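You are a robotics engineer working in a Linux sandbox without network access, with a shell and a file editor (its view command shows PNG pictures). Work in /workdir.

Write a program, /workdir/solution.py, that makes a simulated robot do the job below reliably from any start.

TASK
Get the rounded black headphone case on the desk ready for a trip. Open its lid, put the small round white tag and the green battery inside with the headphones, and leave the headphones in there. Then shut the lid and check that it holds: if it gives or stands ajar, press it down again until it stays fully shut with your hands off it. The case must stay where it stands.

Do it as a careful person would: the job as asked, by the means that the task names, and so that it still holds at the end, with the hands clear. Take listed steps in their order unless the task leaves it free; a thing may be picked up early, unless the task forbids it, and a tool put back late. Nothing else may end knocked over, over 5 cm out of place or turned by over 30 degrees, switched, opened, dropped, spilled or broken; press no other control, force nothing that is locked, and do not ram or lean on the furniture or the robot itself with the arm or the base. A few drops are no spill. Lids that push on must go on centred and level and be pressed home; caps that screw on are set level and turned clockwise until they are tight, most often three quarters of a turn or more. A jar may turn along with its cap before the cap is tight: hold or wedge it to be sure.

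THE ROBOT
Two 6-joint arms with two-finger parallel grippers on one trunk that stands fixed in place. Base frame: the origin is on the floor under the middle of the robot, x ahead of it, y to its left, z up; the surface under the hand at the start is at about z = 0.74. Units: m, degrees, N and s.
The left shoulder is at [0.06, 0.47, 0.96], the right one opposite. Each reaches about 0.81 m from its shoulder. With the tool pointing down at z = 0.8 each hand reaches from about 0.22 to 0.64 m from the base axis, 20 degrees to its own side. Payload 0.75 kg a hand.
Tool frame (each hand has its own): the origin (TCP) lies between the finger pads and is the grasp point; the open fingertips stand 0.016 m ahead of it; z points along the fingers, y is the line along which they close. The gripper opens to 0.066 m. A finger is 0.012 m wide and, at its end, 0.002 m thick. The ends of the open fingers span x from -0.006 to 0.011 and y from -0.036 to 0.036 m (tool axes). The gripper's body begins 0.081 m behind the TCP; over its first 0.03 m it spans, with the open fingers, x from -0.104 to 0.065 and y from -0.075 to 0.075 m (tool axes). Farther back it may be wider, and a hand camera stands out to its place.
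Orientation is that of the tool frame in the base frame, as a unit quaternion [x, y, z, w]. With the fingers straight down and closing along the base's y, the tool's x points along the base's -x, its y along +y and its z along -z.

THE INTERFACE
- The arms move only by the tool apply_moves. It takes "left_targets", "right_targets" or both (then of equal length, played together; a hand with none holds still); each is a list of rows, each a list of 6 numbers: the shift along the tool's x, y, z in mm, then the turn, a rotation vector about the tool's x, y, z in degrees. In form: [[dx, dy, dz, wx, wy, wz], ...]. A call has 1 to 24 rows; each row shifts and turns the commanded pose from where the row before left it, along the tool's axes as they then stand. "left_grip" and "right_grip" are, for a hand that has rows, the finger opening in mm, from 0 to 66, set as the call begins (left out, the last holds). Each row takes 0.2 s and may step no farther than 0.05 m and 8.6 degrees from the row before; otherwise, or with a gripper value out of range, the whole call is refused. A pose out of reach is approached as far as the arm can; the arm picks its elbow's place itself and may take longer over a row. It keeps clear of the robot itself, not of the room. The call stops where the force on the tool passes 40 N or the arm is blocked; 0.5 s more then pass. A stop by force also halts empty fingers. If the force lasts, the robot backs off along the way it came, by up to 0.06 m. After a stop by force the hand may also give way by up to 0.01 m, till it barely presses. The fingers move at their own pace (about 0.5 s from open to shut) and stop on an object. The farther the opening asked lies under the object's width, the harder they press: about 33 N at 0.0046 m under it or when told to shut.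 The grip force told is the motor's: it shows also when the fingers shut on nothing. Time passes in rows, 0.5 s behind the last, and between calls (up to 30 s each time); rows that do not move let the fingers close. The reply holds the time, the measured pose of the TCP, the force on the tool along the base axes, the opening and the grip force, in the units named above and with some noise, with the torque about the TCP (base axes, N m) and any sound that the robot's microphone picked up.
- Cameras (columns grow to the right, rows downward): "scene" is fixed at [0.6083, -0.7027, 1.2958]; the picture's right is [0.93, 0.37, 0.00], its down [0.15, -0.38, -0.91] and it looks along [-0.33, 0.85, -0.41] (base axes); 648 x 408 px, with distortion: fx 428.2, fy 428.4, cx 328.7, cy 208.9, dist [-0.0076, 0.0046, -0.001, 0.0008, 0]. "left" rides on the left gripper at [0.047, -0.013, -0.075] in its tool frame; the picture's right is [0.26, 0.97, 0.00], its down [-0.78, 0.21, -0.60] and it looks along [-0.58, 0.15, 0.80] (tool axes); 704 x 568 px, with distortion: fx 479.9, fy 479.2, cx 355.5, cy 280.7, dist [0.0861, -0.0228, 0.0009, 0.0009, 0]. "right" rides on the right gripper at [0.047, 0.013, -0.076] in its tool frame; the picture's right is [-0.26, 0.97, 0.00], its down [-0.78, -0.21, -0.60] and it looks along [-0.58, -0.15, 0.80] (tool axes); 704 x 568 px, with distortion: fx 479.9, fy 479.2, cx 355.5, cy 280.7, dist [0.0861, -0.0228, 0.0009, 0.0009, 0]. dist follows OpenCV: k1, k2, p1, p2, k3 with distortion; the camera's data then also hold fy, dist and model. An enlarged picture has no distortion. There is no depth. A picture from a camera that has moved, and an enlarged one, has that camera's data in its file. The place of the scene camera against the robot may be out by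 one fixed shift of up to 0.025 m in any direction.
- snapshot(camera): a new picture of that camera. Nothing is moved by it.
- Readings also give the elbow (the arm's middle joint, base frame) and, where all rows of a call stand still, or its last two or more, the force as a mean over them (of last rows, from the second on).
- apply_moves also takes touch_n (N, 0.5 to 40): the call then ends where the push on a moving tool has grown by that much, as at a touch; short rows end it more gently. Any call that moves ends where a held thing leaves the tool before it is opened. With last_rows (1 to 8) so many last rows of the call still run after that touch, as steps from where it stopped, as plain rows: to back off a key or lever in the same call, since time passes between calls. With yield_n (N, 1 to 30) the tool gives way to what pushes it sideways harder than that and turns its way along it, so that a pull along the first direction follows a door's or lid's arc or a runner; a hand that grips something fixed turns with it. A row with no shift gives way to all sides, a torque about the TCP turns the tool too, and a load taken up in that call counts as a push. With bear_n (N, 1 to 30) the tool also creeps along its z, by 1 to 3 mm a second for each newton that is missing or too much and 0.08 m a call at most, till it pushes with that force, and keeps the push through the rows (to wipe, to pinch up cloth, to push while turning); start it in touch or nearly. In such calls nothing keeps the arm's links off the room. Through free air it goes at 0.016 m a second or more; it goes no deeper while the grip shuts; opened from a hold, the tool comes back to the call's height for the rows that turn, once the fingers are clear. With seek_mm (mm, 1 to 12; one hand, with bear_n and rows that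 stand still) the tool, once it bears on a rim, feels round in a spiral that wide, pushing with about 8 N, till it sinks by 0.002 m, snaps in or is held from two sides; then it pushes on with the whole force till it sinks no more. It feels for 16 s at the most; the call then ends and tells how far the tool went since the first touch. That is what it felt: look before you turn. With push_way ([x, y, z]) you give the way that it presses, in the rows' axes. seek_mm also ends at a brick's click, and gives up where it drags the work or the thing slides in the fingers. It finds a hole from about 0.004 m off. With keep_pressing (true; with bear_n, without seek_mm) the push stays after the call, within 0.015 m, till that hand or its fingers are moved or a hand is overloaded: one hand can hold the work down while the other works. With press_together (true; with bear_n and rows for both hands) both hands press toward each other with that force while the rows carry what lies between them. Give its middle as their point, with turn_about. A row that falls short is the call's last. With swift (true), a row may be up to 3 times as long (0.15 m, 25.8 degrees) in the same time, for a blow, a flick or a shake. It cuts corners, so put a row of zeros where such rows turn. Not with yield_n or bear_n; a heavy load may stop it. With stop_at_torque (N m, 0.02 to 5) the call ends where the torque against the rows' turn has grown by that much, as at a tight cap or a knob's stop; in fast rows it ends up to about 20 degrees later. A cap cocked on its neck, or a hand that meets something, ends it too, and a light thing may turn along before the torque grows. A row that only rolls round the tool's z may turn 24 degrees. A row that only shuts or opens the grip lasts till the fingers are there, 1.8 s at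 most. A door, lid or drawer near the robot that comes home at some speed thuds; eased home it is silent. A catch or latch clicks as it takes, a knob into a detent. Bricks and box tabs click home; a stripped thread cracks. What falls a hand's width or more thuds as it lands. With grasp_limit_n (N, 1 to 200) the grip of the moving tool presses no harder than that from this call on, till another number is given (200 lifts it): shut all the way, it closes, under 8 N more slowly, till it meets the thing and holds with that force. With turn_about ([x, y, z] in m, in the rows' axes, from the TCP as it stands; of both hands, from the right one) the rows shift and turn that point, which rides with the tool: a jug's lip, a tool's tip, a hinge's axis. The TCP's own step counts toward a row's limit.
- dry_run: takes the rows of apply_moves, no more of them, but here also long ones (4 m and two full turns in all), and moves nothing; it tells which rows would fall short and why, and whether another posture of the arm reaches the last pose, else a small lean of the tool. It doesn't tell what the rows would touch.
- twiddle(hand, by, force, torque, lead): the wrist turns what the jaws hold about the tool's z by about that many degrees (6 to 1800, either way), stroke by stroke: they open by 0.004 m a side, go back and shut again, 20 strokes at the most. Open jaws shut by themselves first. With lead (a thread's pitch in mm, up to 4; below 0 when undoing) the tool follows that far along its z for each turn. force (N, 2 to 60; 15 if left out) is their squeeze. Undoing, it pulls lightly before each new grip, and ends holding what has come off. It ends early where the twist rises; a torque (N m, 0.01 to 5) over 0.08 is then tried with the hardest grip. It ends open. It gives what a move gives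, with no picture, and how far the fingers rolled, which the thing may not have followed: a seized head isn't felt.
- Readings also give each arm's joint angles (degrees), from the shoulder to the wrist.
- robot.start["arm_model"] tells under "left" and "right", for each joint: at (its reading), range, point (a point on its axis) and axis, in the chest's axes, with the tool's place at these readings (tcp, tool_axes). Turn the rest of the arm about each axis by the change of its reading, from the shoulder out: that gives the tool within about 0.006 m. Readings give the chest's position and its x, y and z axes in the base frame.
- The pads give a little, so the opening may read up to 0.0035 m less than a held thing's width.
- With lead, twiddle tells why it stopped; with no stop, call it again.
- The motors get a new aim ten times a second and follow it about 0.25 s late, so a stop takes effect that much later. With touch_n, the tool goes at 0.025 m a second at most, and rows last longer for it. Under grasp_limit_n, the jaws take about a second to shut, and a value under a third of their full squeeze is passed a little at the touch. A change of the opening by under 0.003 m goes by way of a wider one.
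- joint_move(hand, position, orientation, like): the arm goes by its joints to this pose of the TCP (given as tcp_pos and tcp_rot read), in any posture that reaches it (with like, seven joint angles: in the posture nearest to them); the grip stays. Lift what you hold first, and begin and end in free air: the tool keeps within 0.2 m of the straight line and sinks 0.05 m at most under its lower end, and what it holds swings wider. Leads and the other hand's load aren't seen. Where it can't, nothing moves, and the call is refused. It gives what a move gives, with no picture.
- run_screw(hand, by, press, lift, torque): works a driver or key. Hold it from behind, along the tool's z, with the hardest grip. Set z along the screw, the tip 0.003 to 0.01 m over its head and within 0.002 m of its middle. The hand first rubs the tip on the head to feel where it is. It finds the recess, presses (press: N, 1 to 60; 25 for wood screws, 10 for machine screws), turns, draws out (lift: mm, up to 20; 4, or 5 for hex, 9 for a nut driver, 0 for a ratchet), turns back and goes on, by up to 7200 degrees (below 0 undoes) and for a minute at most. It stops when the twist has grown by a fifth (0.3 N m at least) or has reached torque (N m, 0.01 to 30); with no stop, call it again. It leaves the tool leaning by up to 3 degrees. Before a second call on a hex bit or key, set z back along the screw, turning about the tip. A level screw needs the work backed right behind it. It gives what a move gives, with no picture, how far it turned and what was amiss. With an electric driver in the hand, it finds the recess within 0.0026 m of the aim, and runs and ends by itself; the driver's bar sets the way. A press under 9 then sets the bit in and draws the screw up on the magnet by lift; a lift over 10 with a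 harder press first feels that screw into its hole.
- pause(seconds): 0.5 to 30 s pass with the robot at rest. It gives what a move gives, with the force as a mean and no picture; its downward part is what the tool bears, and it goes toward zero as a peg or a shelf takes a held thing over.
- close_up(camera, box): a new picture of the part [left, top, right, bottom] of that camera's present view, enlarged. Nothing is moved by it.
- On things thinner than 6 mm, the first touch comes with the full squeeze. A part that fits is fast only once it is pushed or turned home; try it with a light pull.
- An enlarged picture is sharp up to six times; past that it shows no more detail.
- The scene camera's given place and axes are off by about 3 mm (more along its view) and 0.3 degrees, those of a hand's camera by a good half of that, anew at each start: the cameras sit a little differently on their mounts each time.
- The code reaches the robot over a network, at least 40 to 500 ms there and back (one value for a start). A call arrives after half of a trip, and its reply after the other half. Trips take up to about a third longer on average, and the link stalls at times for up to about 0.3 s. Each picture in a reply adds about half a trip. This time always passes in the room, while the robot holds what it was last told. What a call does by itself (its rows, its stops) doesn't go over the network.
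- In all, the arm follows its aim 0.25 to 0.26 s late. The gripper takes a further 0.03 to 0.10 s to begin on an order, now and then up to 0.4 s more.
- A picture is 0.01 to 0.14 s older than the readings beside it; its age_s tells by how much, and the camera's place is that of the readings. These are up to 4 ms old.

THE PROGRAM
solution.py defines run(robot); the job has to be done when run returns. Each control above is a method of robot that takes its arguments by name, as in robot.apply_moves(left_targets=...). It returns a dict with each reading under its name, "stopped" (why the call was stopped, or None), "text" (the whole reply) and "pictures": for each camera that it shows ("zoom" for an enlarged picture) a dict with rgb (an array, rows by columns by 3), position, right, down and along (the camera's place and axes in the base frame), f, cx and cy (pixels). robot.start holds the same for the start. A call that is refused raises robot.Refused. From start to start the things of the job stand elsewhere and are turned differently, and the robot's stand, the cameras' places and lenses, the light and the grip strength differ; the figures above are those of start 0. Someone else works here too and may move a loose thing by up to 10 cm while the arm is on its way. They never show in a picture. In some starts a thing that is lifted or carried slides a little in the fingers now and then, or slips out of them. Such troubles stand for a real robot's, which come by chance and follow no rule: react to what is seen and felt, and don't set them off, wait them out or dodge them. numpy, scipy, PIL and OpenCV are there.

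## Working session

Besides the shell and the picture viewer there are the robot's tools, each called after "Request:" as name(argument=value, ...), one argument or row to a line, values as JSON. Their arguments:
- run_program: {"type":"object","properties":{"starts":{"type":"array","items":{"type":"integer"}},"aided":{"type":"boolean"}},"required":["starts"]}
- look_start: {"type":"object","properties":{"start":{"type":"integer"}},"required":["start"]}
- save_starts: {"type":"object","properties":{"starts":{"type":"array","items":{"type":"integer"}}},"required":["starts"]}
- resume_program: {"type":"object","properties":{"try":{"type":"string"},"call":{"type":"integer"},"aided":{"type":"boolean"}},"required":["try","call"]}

Start 0 reads:
time_s: 0.0
left_tcp_pos: [0.2721, 0.1004, 1.11]
left_tcp_rot: [0.001, 1.0, 0.004, -0.003]
left_force: [0.1, -0.6, -0.4]
left_wrist_torque: [0.02, 0.01, -0.01]
left_finger_gap: 0.0659
left_gripper_force: 0.1
left_joint angles: [60.1, 15.7, 0.0, 59.4, 0.1, 105.6, 60.0]
left_elbow: [0.1281, 0.3505, 1.2315]
right_tcp_pos: [0.2664, -0.1142, 1.1105]
right_tcp_rot: [0.0, 1.0, -0.003, -0.002]
right_force: [0.2, -0.3, -0.4]
right_wrist_torque: [0.01, -0.04, 0.02]
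right_finger_gap: 0.066
right_gripper_force: 0.1
right_joint angles: [59.9, 12.1, 0.0, 64.5, 0.0, 103.9, 59.9]
right_elbow: [0.1193, -0.3644, 1.2425]
chest position: [-0.0001, 0.0001, 0.96]
chest axes: [[1.0, 0.0, 0.0], [0.0, 1.0, 0.0], [0.0, 0.0, 1.0]]
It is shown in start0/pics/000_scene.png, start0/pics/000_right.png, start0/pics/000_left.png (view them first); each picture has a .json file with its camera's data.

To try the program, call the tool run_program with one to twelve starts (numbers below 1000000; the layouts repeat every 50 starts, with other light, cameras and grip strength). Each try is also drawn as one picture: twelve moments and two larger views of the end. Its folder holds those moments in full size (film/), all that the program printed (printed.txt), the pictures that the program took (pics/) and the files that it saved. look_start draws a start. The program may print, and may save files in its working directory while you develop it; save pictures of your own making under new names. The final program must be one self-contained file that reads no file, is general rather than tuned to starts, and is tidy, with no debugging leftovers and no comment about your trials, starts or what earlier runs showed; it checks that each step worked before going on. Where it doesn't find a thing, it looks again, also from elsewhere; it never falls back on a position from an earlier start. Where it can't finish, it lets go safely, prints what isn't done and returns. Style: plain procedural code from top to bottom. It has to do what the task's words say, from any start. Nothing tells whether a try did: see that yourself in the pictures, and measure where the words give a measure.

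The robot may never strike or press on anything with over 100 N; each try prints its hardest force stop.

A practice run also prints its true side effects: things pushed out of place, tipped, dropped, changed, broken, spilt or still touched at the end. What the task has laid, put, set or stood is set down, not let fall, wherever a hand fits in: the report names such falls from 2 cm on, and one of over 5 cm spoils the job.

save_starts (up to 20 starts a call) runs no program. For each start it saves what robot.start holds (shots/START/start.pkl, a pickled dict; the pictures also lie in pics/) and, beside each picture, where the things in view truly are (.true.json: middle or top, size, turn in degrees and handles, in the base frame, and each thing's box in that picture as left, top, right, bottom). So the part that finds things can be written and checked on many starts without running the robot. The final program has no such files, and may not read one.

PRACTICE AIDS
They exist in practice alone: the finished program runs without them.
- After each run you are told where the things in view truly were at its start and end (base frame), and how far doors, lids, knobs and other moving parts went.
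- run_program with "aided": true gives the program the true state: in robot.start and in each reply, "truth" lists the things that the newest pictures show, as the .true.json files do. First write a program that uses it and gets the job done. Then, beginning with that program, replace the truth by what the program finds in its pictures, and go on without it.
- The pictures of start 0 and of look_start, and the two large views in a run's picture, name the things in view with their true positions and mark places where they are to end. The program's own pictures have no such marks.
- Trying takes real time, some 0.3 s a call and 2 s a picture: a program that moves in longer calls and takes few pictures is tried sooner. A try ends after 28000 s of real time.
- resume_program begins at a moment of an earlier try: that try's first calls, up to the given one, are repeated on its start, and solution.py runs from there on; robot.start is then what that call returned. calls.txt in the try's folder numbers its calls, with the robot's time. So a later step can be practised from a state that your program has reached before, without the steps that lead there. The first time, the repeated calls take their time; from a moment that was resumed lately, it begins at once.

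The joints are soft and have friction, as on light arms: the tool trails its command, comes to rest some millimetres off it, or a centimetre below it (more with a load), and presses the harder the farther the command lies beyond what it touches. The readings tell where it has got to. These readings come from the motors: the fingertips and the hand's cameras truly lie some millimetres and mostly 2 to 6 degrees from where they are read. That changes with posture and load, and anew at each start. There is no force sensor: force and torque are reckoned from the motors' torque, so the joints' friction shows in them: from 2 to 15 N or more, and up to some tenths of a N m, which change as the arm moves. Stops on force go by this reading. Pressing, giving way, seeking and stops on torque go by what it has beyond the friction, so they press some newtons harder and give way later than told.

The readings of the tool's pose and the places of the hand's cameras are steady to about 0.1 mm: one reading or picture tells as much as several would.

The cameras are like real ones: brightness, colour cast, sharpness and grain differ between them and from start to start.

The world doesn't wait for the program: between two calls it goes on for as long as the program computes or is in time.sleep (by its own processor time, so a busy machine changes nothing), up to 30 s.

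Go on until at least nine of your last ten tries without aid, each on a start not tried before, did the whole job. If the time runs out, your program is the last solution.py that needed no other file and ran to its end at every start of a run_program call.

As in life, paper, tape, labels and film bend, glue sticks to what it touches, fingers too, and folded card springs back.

```bash
cd /workdir; ls -laR . | head -50; cat start0/pics/*.json; nproc; python3 -c "import cv2,scipy,numpy;print(cv2.__version__,scipy.__version__,numpy.__version__)"; pip list 2>/dev/null
```

```text
.:
total 16
drwxr-xr-x  4 agent agent 4096 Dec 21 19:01 .
drwxr-xr-x 22 root  root  4096 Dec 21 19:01 ..
drwxr-xr-x  2 agent agent 4096 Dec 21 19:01 pics
drwxr-xr-x  3 agent agent 4096 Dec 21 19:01 start0

./pics:
total 8
drwxr-xr-x 2 agent agent 4096 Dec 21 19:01 .
drwxr-xr-x 4 agent agent 4096 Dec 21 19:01 ..

./start0:
total 12
drwxr-xr-x 3 agent agent 4096 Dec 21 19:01 .
drwxr-xr-x 4 agent agent 4096 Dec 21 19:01 ..
drwxr-xr-x 2 agent agent 4096 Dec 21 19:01 pics

./start0/pics:
total 1224
drwxr-xr-x 2 agent agent   4096 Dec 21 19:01 .
drwxr-xr-x 3 agent agent   4096 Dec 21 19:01 ..
-rw-r--r-- 1 agent agent    273 Jan  1  1970 000_left.json
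-rw-r--r-- 1 agent agent 433912 Jan  1  1970 000_left.png
-rw-r--r-- 1 agent agent    276 Jan  1  1970 000_right.json
-rw-r--r-- 1 agent agent 443415 Jan  1  1970 000_right.png
-rw-r--r-- 1 agent agent    275 Jan  1  1970 000_scene.json
-rw-r--r-- 1 agent agent 349370 Jan  1  1970 000_scene.png
{"position": [0.2257, 0.0862, 1.1854], "right": [-0.2546, 0.967, 0.011], "down": [0.7801, 0.1986, 0.5932], "along": [0.5714, 0.1596, -0.8049], "f": 479.9, "cx": 355.5, "cy": 280.7, "fy": 479.2, "dist": [0.0861, -0.0228, 0.0009, 0.0009, 0], "model": "radial", "age_s": 0.02}{"position": [0.2194, -0.103, 1.1866], "right": [0.2573, 0.9663, -0.0085], "down": [0.7782, -0.202, 0.5947], "along": [0.5729, -0.1596, -0.804], "f": 479.9, "cx": 355.5, "cy": 280.7, "fy": 479.2, "dist": [0.0861, -0.0228, 0.0009, 0.0009, 0], "model": "radial", "age_s": 0.037}{"position": [0.6083, -0.7027, 1.2958], "right": [0.9306, 0.366, 0.0], "down": [0.1485, -0.3777, -0.9139], "along": [-0.3345, 0.8505, -0.4058], "f": 428.2, "cx": 328.7, "cy": 208.9, "fy": 428.4, "dist": [-0.0076, 0.0046, -0.001, 0.0008, 0], "model": "radial", "age_s": 0.064}2
4.12.0 1.16.1 2.3.5
```

View /workdir/start0/pics/000_scene.png

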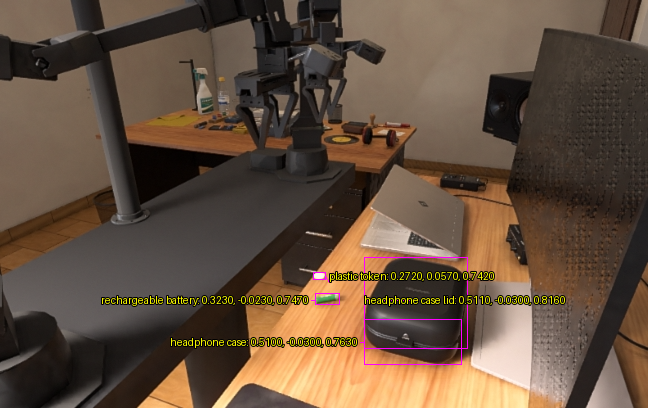

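View /workdir/start0/pics/000_right.png

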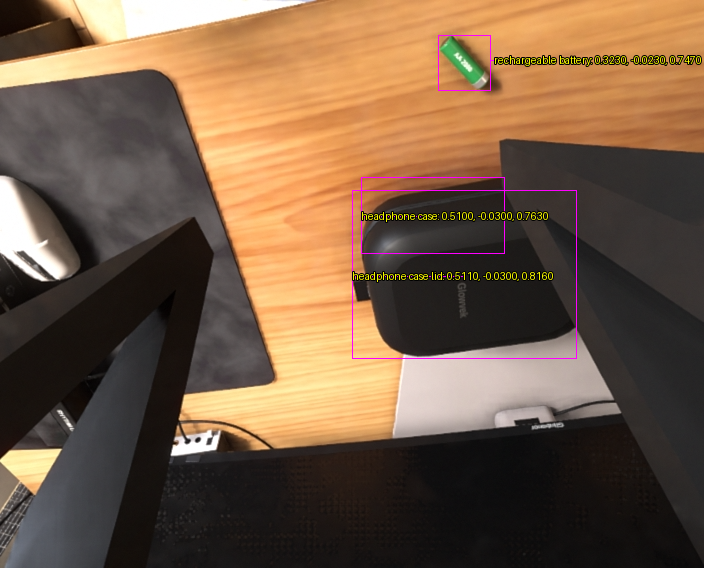

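View /workdir/start0/pics/000_left.png

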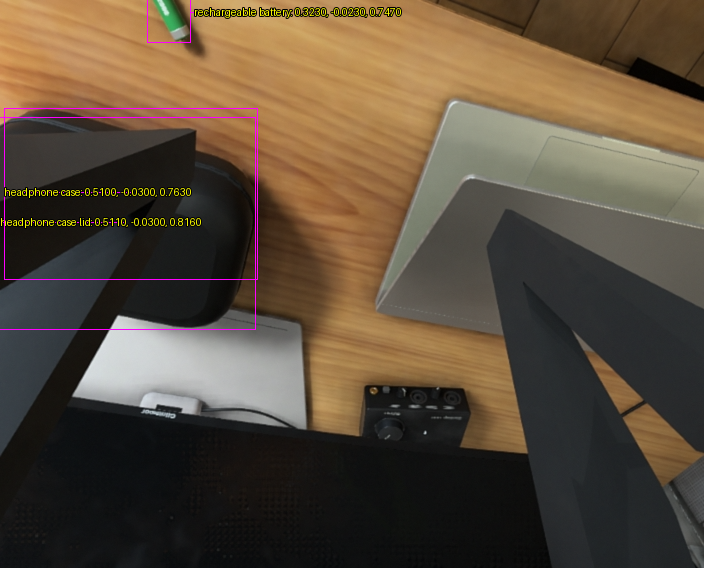

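Request:
save_starts(
  starts=[0,1,2,3,4,5,6,7,8,9,10,11,12,13,14,15,16,17,18,19],
)

```text
shots/0: start.pkl, pics/000_scene.true.json, pics/000_right.true.json, pics/000_left.true.json
shots/1: start.pkl, pics/000_scene.true.json, pics/000_right.true.json, pics/000_left.true.json
shots/2: start.pkl, pics/000_scene.true.json, pics/000_right.true.json, pics/000_left.true.json
shots/3: start.pkl, pics/000_scene.true.json, pics/000_right.true.json, pics/000_left.true.json
shots/4: start.pkl, pics/000_scene.true.json, pics/000_right.true.json, pics/000_left.true.json
shots/5: start.pkl, pics/000_scene.true.json, pics/000_right.true.json, pics/000_left.true.json
shots/6: start.pkl, pics/000_scene.true.json, pics/000_right.true.json, pics/000_left.true.json
shots/7: start.pkl, pics/000_scene.true.json, pics/000_right.true.json, pics/000_left.true.json
shots/8: start.pkl, pics/000_scene.true.json, pics/000_right.true.json, pics/000_left.true.json
shots/9: start.pkl, pics/000_scene.true.json, pics/000_right.true.json, pics/000_left.true.json
shots/10: start.pkl, pics/000_scene.true.json, pics/000_right.true.json, pics/000_left.true.json
shots/11: start.pkl, pics/000_scene.true.json, pics/000_right.true.json, pics/000_left.true.json
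shots/12: start.pkl, pics/000_scene.true.json, pics/000_right.true.json, pics/000_left.true.json
shots/13: start.pkl, pics/000_scene.true.json, pics/000_right.true.json, pics/000_left.true.json
shots/14: start.pkl, pics/000_scene.true.json, pics/000_right.true.json, pics/000_left.true.json
shots/15: start.pkl, pics/000_scene.true.json, pics/000_right.true.json, pics/000_left.true.json
shots/16: start.pkl, pics/000_scene.true.json, pics/000_right.true.json, pics/000_left.true.json
shots/17: start.pkl, pics/000_scene.true.json, pics/000_right.true.json, pics/000_left.true.json
shots/18: start.pkl, pics/000_scene.true.json, pics/000_right.true.json, pics/000_left.true.json
shots/19: start.pkl, pics/000_scene.true.json, pics/000_right.true.json, pics/000_left.true.json
```

Request:
look_start(
  start=1,
)

```text
time_s: 0.0
left_tcp_pos: [0.2758, 0.09, 1.1099]
left_tcp_rot: [0.0, 1.0, 0.005, -0.004]
left_force: [0.8, -0.5, -0.4]
left_wrist_torque: [-0.07, -0.06, 0.06]
left_finger_gap: 0.0659
left_gripper_force: 0.0
left_joint angles: [60.4, 18.5, 0.0, 55.3, 0.1, 107.0, 60.3]
left_elbow: [0.1358, 0.3394, 1.2263]
right_tcp_pos: [0.2606, -0.1256, 1.1103]
right_tcp_rot: [0.0, 1.0, -0.004, -0.003]
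right_force: [1.1, 0.3, 0.6]
right_wrist_torque: [-0.03, 0.01, -0.02]
right_finger_gap: 0.066
right_gripper_force: 0.0
right_joint angles: [59.7, 9.3, 0.0, 68.5, 0.1, 102.8, 59.7]
right_elbow: [0.1146, -0.3769, 1.246]
chest position: [0.0001, -0.0003, 0.96]
chest axes: [[1.0, 0.0, 0.0], [0.0, 1.0, 0.0], [0.0, 0.0, 1.0]]
pictures: runs/002_start1/pics/000_scene.png, runs/002_start1/pics/000_right.png, runs/002_start1/pics/000_left.png
```

Request:
save_starts(
  starts=[20,21,22,23,24,25,26,27,28,29],
)

```text
shots/20: start.pkl, pics/000_scene.true.json, pics/000_right.true.json, pics/000_left.true.json
shots/21: start.pkl, pics/000_scene.true.json, pics/000_right.true.json, pics/000_left.true.json
shots/22: start.pkl, pics/000_scene.true.json, pics/000_right.true.json, pics/000_left.true.json
shots/23: start.pkl, pics/000_scene.true.json, pics/000_right.true.json, pics/000_left.true.json
shots/24: start.pkl, pics/000_scene.true.json, pics/000_right.true.json, pics/000_left.true.json
shots/25: start.pkl, pics/000_scene.true.json, pics/000_right.true.json, pics/000_left.true.json
shots/26: start.pkl, pics/000_scene.true.json, pics/000_right.true.json, pics/000_left.true.json
shots/27: start.pkl, pics/000_scene.true.json, pics/000_right.true.json, pics/000_left.true.json
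shots/28: start.pkl, pics/000_scene.true.json, pics/000_right.true.json, pics/000_left.true.json
shots/29: start.pkl, pics/000_scene.true.json, pics/000_right.true.json, pics/000_left.true.json
```

```bash
cd /workdir; ls shots/0 shots/0/pics; cat shots/0/pics/*.true.json; python3 -c "
import pickle
d=pickle.load(open('shots/0/start.pkl','rb'))
for k,v in d.items():
    if k=='pictures':
        for c,p in v.items(): print(c,{a:(b if a!='rgb' else b.shape) for a,b in p.items()})
    else: print(k,repr(v))
"
```

```text
shots/0:
pics
start.pkl

shots/0/pics:
000_left.json
000_left.png
000_left.true.json
000_right.json
000_right.png
000_right.true.json
000_scene.json
000_scene.png
000_scene.true.json
{"time_s": 0.0, "things": [{"name": "headphone case lid", "centre": [0.511, -0.03, 0.816], "handles": [[0.51, -0.147, 0.791]], "moves": "turns", "axis": [-1.0, 0.0, 0.0], "pivot": [0.51, 0.078, 0.786], "now": -0.0, "shut_open": [0.0, 115.0], "box": [-9, 117, 255, 329]}, {"name": "plastic token", "centre": [0.272, 0.057, 0.742], "size": [0.027, 0.027, 0.005], "yaw": -100.0, "tilt": 0, "foot_top_z": [0.74, 0.745]}, {"name": "rechargeable battery", "centre": [0.323, -0.023, 0.747], "size": [0.014, 0.05, 0.014], "yaw": -52.0, "tilt": 0, "foot_top_z": [0.74, 0.754], "box": [147, -12, 190, 42]}, {"name": "headphone case", "centre": [0.51, -0.03, 0.763], "size": [0.165, 0.215, 0.046], "yaw": 0.0, "tilt": 0, "foot_top_z": [0.74, 0.786], "box": [4, 108, 257, 279]}]}{"time_s": 0.0, "things": [{"name": "headphone case lid", "centre": [0.511, -0.03, 0.816], "handles": [[0.51, -0.147, 0.791]], "moves": "turns", "axis": [-1.0, 0.0, 0.0], "pivot": [0.51, 0.078, 0.786], "now": -0.0, "shut_open": [0.0, 115.0], "box": [352, 190, 576, 358]}, {"name": "plastic token", "centre": [0.272, 0.057, 0.742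], "size": [0.027, 0.027, 0.005], "yaw": -100.0, "tilt": 0, "foot_top_z": [0.74, 0.745]}, {"name": "rechargeable battery", "centre": [0.323, -0.023, 0.747], "size": [0.014, 0.05, 0.014], "yaw": -52.0, "tilt": 0, "foot_top_z": [0.74, 0.754], "box": [438, 35, 490, 90]}, {"name": "headphone case", "centre": [0.51, -0.03, 0.763], "size": [0.165, 0.215, 0.046], "yaw": 0.0, "tilt": 0, "foot_top_z": [0.74, 0.786], "box": [361, 177, 504, 253]}]}{"time_s": 0.0, "things": [{"name": "headphone case lid", "centre": [0.511, -0.03, 0.816], "handles": [[0.51, -0.147, 0.791]], "moves": "turns", "axis": [-1.0, 0.0, 0.0], "pivot": [0.51, 0.078, 0.786], "now": -0.0, "shut_open": [0.0, 115.0], "box": [364, 257, 467, 348]}, {"name": "plastic token", "centre": [0.272, 0.057, 0.742], "size": [0.027, 0.027, 0.005], "yaw": -100.0, "tilt": 0, "foot_top_z": [0.74, 0.745], "box": [313, 272, 325, 279]}, {"name": "rechargeable battery", "centre": [0.323, -0.023, 0.747], "size": [0.014, 0.05, 0.014], "yaw": -52.0, "tilt": 0, "foot_top_z": [0.74, 0.754], "box": [315, 293, 339, 304]}, {"name": "headphone case", "centre": [0.51, -0.03, 0.763], "size": [0.165, 0.215, 0.046], "yaw": 0.0, "tilt": 0, "foot_top_z": [0.74, 0.786], "box": [364, 319, 461, 364]}]}stopped None
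text 'time_s: 0.0\nleft_tcp_pos: [0.2721, 0.1004, 1.11]\nleft_tcp_rot: [0.001, 1.0, 0.004, -0.003]\nleft_force: [0.1, -0.6, -0.4]\nleft_wrist_torque: [0.02, 0.01, -0.01]\nleft_finger_gap: 0.0659\nleft_gripper_force: 0.1\nleft_joint angles: [60.1, 15.7, 0.0, 59.4, 0.1, 105.6, 60.0]\nleft_elbow: [0.1281, 0.3505, 1.2315]\nright_tcp_pos: [0.2664, -0.1142, 1.1105]\nright_tcp_rot: [0.0, 1.0, -0.003, -0.002]\nright_force: [0.2, -0.3, -0.4]\nright_wrist_torque: [0.01, -0.04, 0.02]\nright_finger_gap: 0.066\nright_gripper_force: 0.1\nright_joint angles: [59.9, 12.1, 0.0, 64.5, 0.0, 103.9, 59.9]\nright_elbow: [0.1193, -0.3644, 1.2425]\nchest position: [-0.0001, 0.0001, 0.96]\nchest axes: [[1.0, 0.0, 0.0], [0.0, 1.0, 0.0], [0.0, 0.0, 1.0]]'
time_s 0.0
left_tcp_pos [0.2721, 0.1004, 1.11]
left_tcp_rot [0.001, 1.0, 0.004, -0.003]
left_force [0.1, -0.6, -0.4]
left_wrist_torque [0.02, 0.01, -0.01]
left_finger_gap 0.0659
left_gripper_force 0.1
left_joint angles [60.1, 15.7, 0.0, 59.4, 0.1, 105.6, 60.0]
left_elbow [0.1281, 0.3505, 1.2315]
right_tcp_pos [0.2664, -0.1142, 1.1105]
right_tcp_rot [0.0, 1.0, -0.003, -0.002]
right_force [0.2, -0.3, -0.4]
right_wrist_torque [0.01, -0.04, 0.02]
right_finger_gap 0.066
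right_gripper_force 0.1
right_joint angles [59.9, 12.1, 0.0, 64.5, 0.0, 103.9, 59.9]
right_elbow [0.1193, -0.3644, 1.2425]
chest position [-0.0001, 0.0001, 0.96]
chest axes [[1.0, 0.0, 0.0], [0.0, 1.0, 0.0], [0.0, 0.0, 1.0]]
scene {'position': array([ 0.6083, -0.7027,  1.2958]), 'right': array([0.9306, 0.366 , 0.    ]), 'down': array([ 0.1485, -0.3777, -0.9139]), 'along': array([-0.3345,  0.8505, -0.4058]), 'f': 428.2, 'cx': 328.7, 'cy': 208.9, 'fy': 428.4, 'dist': array([-0.0076,  0.0046, -0.001 ,  0.0008,  0.    ]), 'model': 'radial', 'age_s': 0.064, 'rgb': (408, 648, 3)}
right {'position': array([ 0.2194, -0.103 ,  1.1866]), 'right': array([ 0.2573,  0.9663, -0.0085]), 'down': array([ 0.7782, -0.202 ,  0.5947]), 'along': array([ 0.5729, -0.1596, -0.804 ]), 'f': 479.9, 'cx': 355.5, 'cy': 280.7, 'fy': 479.2, 'dist': array([ 0.0861, -0.0228,  0.0009,  0.0009,  0.    ]), 'model': 'radial', 'age_s': 0.037, 'rgb': (568, 704, 3)}
left {'position': array([0.2257, 0.0862, 1.1854]), 'right': array([-0.2546,  0.967 ,  0.011 ]), 'down': array([0.7801, 0.1986, 0.5932]), 'along': array([ 0.5714,  0.1596, -0.8049]), 'f': 479.9, 'cx': 355.5, 'cy': 280.7, 'fy': 479.2, 'dist': array([ 0.0861, -0.0228,  0.0009,  0.0009,  0.    ]), 'model': 'radial', 'age_s': 0.02, 'rgb': (568, 704, 3)}
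arm_model {'left': {'at': [60.11, 15.71, 0.0, 59.38, 0.08, 105.58, 60.03], 'range': [[-175.0, 175.0], [-104.0, 70.0], [0.0, 0.0], [2.0, 178.0], [-175.0, 175.0], [-105.0, 126.0], [-175.0, 175.0]], 'point': [[0.06, 0.47, -0.0481], [0.06, 0.47, 0.0], [0.06, 0.47, 0.0], [0.129, 0.3499, 0.2727], [0.2253, 0.1823, 0.3241], [0.2735, 0.0985, 0.3498], [0.2728, 0.0995, 0.2451]], 'axis': [[0.0, 0.0, -1.0], [0.867, 0.4983, 0.0], [0.0, 0.0, 0.0], [0.867, 0.4983, 0.0], [-0.4815, 0.8378, -0.2573], [0.8672, 0.498, -0.0013], [0.007, -0.0096, 0.9999]], 'slides': [False, False, False, False, False, False, False], 'tcp': [0.2722, 0.1004, 0.1501], 'tool_axes': [[-1.0, 0.001, 0.0062], [0.0011, 1.0, 0.0095], [-0.0062, 0.0096, -0.9999]]}, 'right': {'at': [59.88, 12.12, 0.0, 64.47, 0.01, 103.91, 59.88], 'range': [[-175.0, 175.0], [-104.0, 70.0], [0.0, 0.0], [2.0, 178.0], [-175.0, 175.0], [-105.0, 126.0], [-175.0, 175.0]], 'point': [[0.06, -0.47, -0.048], [0.06, -0.47, 0.0], [0.06, -0.47, 0.0], [0.1208, -0.3652, 0.2808], [0.2184, -0.1969, 0.3272], [0.2673, -0.1127, 0.3504], [0.2668, -0.1135, 0.2456]], 'axis': [[0.0, 0.0, 1.0], [-0.865, 0.5018, 0.0], [0.0, 0.0, 0.0], [-0.865, 0.5018, 0.0], [0.4881, 0.8414, 0.2319], [-0.865, 0.5018, 0.0002], [-0.0046, -0.0074, -1.0]], 'slides': [False, False, False, False, False, False, False], 'tcp': [0.2664, -0.1142, 0.1506], 'tool_axes': [[-1.0, 0.0007, 0.0038], [0.0007, 1.0, -0.0074], [-0.0038, -0.0074, -1.0]]}}
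```

```bash
cd /workdir; cat > tab.py <<'E'
import json,pickle,numpy as np,glob
from PIL import Image
for s in range(30):
    T={}
    for c in ['scene','left','right']:
        for t in json.load(open(f'shots/{s}/pics/000_{c}.true.json'))['things']: T[t['name']]=t
    d=pickle.load(open(f'shots/{s}/start.pkl','rb'))
    l=T['headphone case lid'];c=T['headphone case'];k=T.get('plastic token');b=T.get('rechargeable battery')
    print(s,'case',c['centre'],c['size'],c['yaw'],'h',l['handles'],'piv',l['pivot'],l['axis'],'tok',k['centre'],'bat',b['centre'],b['yaw'],'cam',d['pictures']['scene']['position'],[n for n in T if n not in('headphone case lid','headphone case','plastic token','rechargeable battery')])
for c,n in(('scene',4),('right',4)):
  for k in range(2):
    ims=[Image.open(f'shots/{s}/pics/000_{c}.png') for s in range(k*12,k*12+12)]
    w,h=ims[0].size
    M=Image.new('RGB',(w*3,h*4))
    for i,im in enumerate(ims): M.paste(im,((i%3)*w,(i//3)*h))
    M.save(f'pics/m_{c}{k}.png')
E
python3 tab.py
```

```text
0 case [0.51, -0.03, 0.763] [0.165, 0.215, 0.046] 0.0 h [[0.51, -0.147, 0.791]] piv [0.51, 0.078, 0.786] [-1.0, 0.0, 0.0] tok [0.272, 0.057, 0.742] bat [0.323, -0.023, 0.747] -52.0 cam [ 0.6083 -0.7027  1.2958] []
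1 case [0.51, -0.03, 0.763] [0.165, 0.215, 0.046] 0.0 h [[0.51, -0.147, 0.791]] piv [0.51, 0.078, 0.786] [-1.0, 0.0, 0.0] tok [0.396, 0.161, 0.742] bat [0.308, -0.145, 0.747] 26.0 cam [ 0.7711 -1.3931  1.5261] ['curved monitor']Traceback (most recent call last):
  File "/workdir/tab.py", line 8, in <module>
    l=T['headphone case lid'];c=T['headphone case'];k=T.get('plastic token');b=T.get('rechargeable battery')
                                ~^^^^^^^^^^^^^^^^^^
KeyError: 'headphone case'
```

View /workdir/pics/m_scene0.png

```text
The path /workdir/pics/m_scene0.png does not exist. Please provide a valid path.
```

```bash
cd /workdir; cat > tab.py <<'E'
import json,pickle,numpy as np,glob
from PIL import Image
for s in range(30):
    T={}
    for c in ['scene','left','right']:
        for t in json.load(open(f'shots/{s}/pics/000_{c}.true.json'))['things']: T[t['name']]=t
    d=pickle.load(open(f'shots/{s}/start.pkl','rb'))
    l=T.get('headphone case lid',{});c=T.get('headphone case',{});k=T.get('plastic token',{});b=T.get('rechargeable battery',{})
    print(s,'case',c.get('centre'),c.get('size'),c.get('yaw'),'h',l.get('handles'),'piv',l.get('pivot'),l.get('axis'),'tok',k.get('centre'),'bat',b.get('centre'),b.get('yaw'),'cam',d['pictures']['scene']['position'],[n for n in T if n not in('headphone case lid','headphone case','plastic token','rechargeable battery')])
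for c,n in(('scene',4),('right',4)):
  for k in range(2):
    ims=[Image.open(f'shots/{s}/pics/000_{c}.png') for s in range(k*12,k*12+12)]
    w,h=ims[0].size
    M=Image.new('RGB',(w*3,h*4))
    for i,im in enumerate(ims): M.paste(im,((i%3)*w,(i//3)*h))
    M.save(f'pics/m_{c}{k}.png')
E
python3 tab.py
```

```text
0 case [0.51, -0.03, 0.763] [0.165, 0.215, 0.046] 0.0 h [[0.51, -0.147, 0.791]] piv [0.51, 0.078, 0.786] [-1.0, 0.0, 0.0] tok [0.272, 0.057, 0.742] bat [0.323, -0.023, 0.747] -52.0 cam [ 0.6083 -0.7027  1.2958] []
1 case [0.51, -0.03, 0.763] [0.165, 0.215, 0.046] 0.0 h [[0.51, -0.147, 0.791]] piv [0.51, 0.078, 0.786] [-1.0, 0.0, 0.0] tok [0.396, 0.161, 0.742] bat [0.308, -0.145, 0.747] 26.0 cam [ 0.7711 -1.3931  1.5261] ['curved monitor']
2 case None None None h [[0.56, -0.147, 0.791]] piv [0.56, 0.078, 0.786] [-1.0, 0.0, 0.0] tok [0.428, -0.037, 0.742] bat [0.362, -0.036, 0.747] 135.0 cam [ 0.5205 -0.7616  1.2553] []
3 case [0.51, 0.02, 0.763] [0.165, 0.215, 0.046] 0.0 h [[0.51, -0.097, 0.791]] piv [0.51, 0.128, 0.786] [-1.0, 0.0, 0.0] tok [0.447, 0.228, 0.742] bat [0.289, -0.082, 0.747] -47.0 cam [ 0.2618 -0.7     1.2931] ['curved monitor', 'laptop enter key', 'laptop lid']
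4 case None None None h [[0.56, -0.097, 0.791]] piv [0.56, 0.128, 0.786] [-1.0, 0.0, 0.0] tok [0.413, 0.111, 0.742] bat [0.475, -0.175, 0.747] 39.0 cam [ 0.6713 -0.7259  1.1511] []
5 case None None None h [[0.51, -0.147, 0.791]] piv [0.51, 0.078, 0.786] [-1.0, 0.0, 0.0] tok [0.35, 0.175, 0.742] bat [0.31, 0.024, 0.747] 86.0 cam [ 0.6051 -0.6915  1.2796] ['laptop lid', 'laptop enter key', 'curved monitor']
6 case None None None h [[0.56, -0.147, 0.791]] piv [0.56, 0.078, 0.786] [-1.0, 0.0, 0.0] tok [0.334, 0.082, 0.742] bat [0.397, 0.007, 0.747] -55.0 cam [ 0.5056 -0.7723  1.2335] []
7 case [0.51, -0.08, 0.763] [0.165, 0.215, 0.046] 0.0 h [[0.51, -0.197, 0.791]] piv [0.51, 0.028, 0.786] [-1.0, 0.0, 0.0] tok [0.345, -0.038, 0.742] bat [0.349, -0.1, 0.747] -89.0 cam [ 0.1411 -1.102   1.3988] ['laptop enter key', 'laptop lid', 'curved monitor']
8 case None None None h [[0.56, -0.197, 0.791]] piv [0.56, 0.028, 0.786] [-1.0, 0.0, 0.0] tok [0.331, 0.053, 0.742] bat [0.343, -0.148, 0.747] 89.0 cam [ 0.7805 -0.7284  1.141 ] []
9 case [0.51, -0.08, 0.763] [0.165, 0.215, 0.046] 0.0 h [[0.51, -0.197, 0.791]] piv [0.51, 0.028, 0.786] [-1.0, 0.0, 0.0] tok [0.337, -0.04, 0.742] bat [0.301, -0.136, 0.747] 175.0 cam [ 0.2562 -0.822   1.2122] ['laptop lid', 'laptop enter key', 'laptop trackpad']
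10 case [0.51, -0.03, 0.763] [0.165, 0.215, 0.046] 0.0 h [[0.51, -0.147, 0.791]] piv [0.51, 0.078, 0.786] [-1.0, 0.0, 0.0] tok [0.317, 0.073, 0.742] bat [0.277, -0.055, 0.747] 49.0 cam [ 0.4173 -0.7446  1.3239] []
11 case [0.51, 0.02, 0.763] [0.165, 0.215, 0.046] 0.0 h [[0.51, -0.097, 0.791]] piv [0.51, 0.128, 0.786] [-1.0, 0.0, 0.0] tok [0.378, 0.019, 0.742] bat [0.309, -0.158, 0.747] -150.0 cam [ 0.6914 -0.6712  1.1955] ['left mouse button', 'computer mouse', 'mouse wheel', 'drum volume knob', 'drum swing knob', 'right mouse button']
12 case None None None h [[0.56, -0.147, 0.791]] piv [0.56, 0.078, 0.786] [-1.0, 0.0, 0.0] tok [0.321, 0.033, 0.742] bat [0.402, -0.115, 0.747] -120.0 cam [ 0.7516 -0.664   1.2883] []
13 case [0.51, -0.08, 0.763] [0.165, 0.215, 0.046] 0.0 h [[0.51, -0.197, 0.791]] piv [0.51, 0.028, 0.786] [-1.0, 0.0, 0.0] tok [0.314, -0.092, 0.742] bat [0.387, -0.111, 0.747] -46.0 cam [ 0.4297 -0.7985  1.2962] ['left mouse button', 'laptop enter key', 'laptop lid', 'curved monitor', 'computer mouse', 'mouse wheel']
14 case [0.51, 0.02, 0.763] [0.165, 0.215, 0.046] 0.0 h [[0.51, -0.097, 0.791]] piv [0.51, 0.128, 0.786] [-1.0, 0.0, 0.0] tok [0.447, 0.173, 0.742] bat [0.31, 0.071, 0.747] -93.0 cam [0.5879 0.7757 1.1179] ['curved monitor', 'laptop lid']
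15 case [0.51, 0.02, 0.763] [0.165, 0.215, 0.046] 0.0 h [[0.51, -0.097, 0.791]] piv [0.51, 0.128, 0.786] [-1.0, 0.0, 0.0] tok [0.418, 0.165, 0.742] bat [0.303, 0.037, 0.747] -30.0 cam [ 0.0978 -1.0254  1.4127] []
16 case None None None h [[0.51, -0.147, 0.791]] piv [0.51, 0.078, 0.786] [-1.0, 0.0, 0.0] tok [0.38, -0.008, 0.742] bat [0.311, -0.125, 0.747] -11.0 cam [ 0.6852 -0.6566  1.2894] ['laptop enter key']
17 case [0.56, -0.08, 0.763] [0.165, 0.215, 0.046] 0.0 h [[0.56, -0.197, 0.791]] piv [0.56, 0.028, 0.786] [-1.0, 0.0, 0.0] tok [0.44, 0.124, 0.742] bat [0.358, -0.097, 0.747] 172.0 cam [ 0.4599 -0.8226  1.1553] []
18 case [0.51, 0.02, 0.763] [0.165, 0.215, 0.046] 0.0 h [[0.51, -0.097, 0.791]] piv [0.51, 0.128, 0.786] [-1.0, 0.0, 0.0] tok [0.441, 0.225, 0.742] bat [0.389, -0.127, 0.747] -89.0 cam [-0.0273 -1.3512  1.4863] []
19 case None None None h [[0.56, -0.147, 0.791]] piv [0.56, 0.078, 0.786] [-1.0, 0.0, 0.0] tok [0.463, 0.159, 0.742] bat [0.331, 0.03, 0.747] -126.0 cam [ 0.3328 -0.7946  1.1585] ['laptop lid', 'laptop enter key']
20 case [0.51, -0.08, 0.763] [0.165, 0.215, 0.046] 0.0 h [[0.51, -0.197, 0.791]] piv [0.51, 0.028, 0.786] [-1.0, 0.0, 0.0] tok [0.355, -0.073, 0.742] bat [0.311, -0.125, 0.747] 179.0 cam [ 0.6858 -0.7498  1.184 ] ['left mouse button', 'curved monitor', 'mouse wheel']
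21 case [0.51, -0.03, 0.763] [0.165, 0.215, 0.046] 0.0 h [[0.51, -0.147, 0.791]] piv [0.51, 0.078, 0.786] [-1.0, 0.0, 0.0] tok [0.38, 0.159, 0.742] bat [0.278, -0.043, 0.747] -142.0 cam [ 0.5541 -0.7024  1.3201] ['curved monitor']
22 case [0.51, -0.03, 0.763] [0.165, 0.215, 0.046] 0.0 h [[0.51, -0.147, 0.791]] piv [0.51, 0.078, 0.786] [-1.0, 0.0, 0.0] tok [0.329, -0.047, 0.742] bat [0.346, -0.201, 0.747] 41.0 cam [ 0.2427 -0.7627  1.2803] []
23 case [0.51, -0.03, 0.763] [0.165, 0.215, 0.046] 0.0 h [[0.51, -0.147, 0.791]] piv [0.51, 0.078, 0.786] [-1.0, 0.0, 0.0] tok [0.342, -0.013, 0.742] bat [0.365, -0.115, 0.747] 86.0 cam [ 0.4499 -0.7409  1.2595] []
24 case [0.51, -0.03, 0.763] [0.165, 0.215, 0.046] 0.0 h [[0.51, -0.147, 0.791]] piv [0.51, 0.078, 0.786] [-1.0, 0.0, 0.0] tok [0.367, 0.065, 0.742] bat [0.316, -0.02, 0.747] 122.0 cam [ 0.2905 -0.7856  1.2186] ['curved monitor']
25 case None None None h [[0.56, -0.197, 0.791]] piv [0.56, 0.028, 0.786] [-1.0, 0.0, 0.0] tok [0.333, 0.081, 0.742] bat [0.46, -0.278, 0.747] 164.0 cam [ 0.6864 -0.798   1.1933] []
26 case [0.51, -0.03, 0.763] [0.165, 0.215, 0.046] 0.0 h [[0.51, -0.147, 0.791]] piv [0.51, 0.078, 0.786] [-1.0, 0.0, 0.0] tok [0.328, 0.183, 0.742] bat [0.368, -0.221, 0.747] 105.0 cam [ 0.6048 -0.7347  1.2082] []
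27 case [0.51, -0.08, 0.763] [0.165, 0.215, 0.046] 0.0 h [[0.51, -0.197, 0.791]] piv [0.51, 0.028, 0.786] [-1.0, 0.0, 0.0] tok [0.349, 0.13, 0.742] bat [0.281, -0.089, 0.747] -99.0 cam [ 0.0727 -1.1166  1.3665] ['laptop lid', 'laptop enter key', 'curved monitor', 'laptop trackpad']
28 case None None None h [[0.51, -0.147, 0.791]] piv [0.51, 0.078, 0.786] [-1.0, 0.0, 0.0] tok [0.389, 0.095, 0.742] bat [0.318, -0.152, 0.747] -152.0 cam [ 0.4903 -0.7291  1.3237] []
29 case None None None h [[0.56, -0.097, 0.791]] piv [0.56, 0.128, 0.786] [-1.0, 0.0, 0.0] tok [0.436, 0.075, 0.742] bat [0.368, 0.074, 0.747] -89.0 cam [ 0.2394 -0.7128  1.2551] []
```

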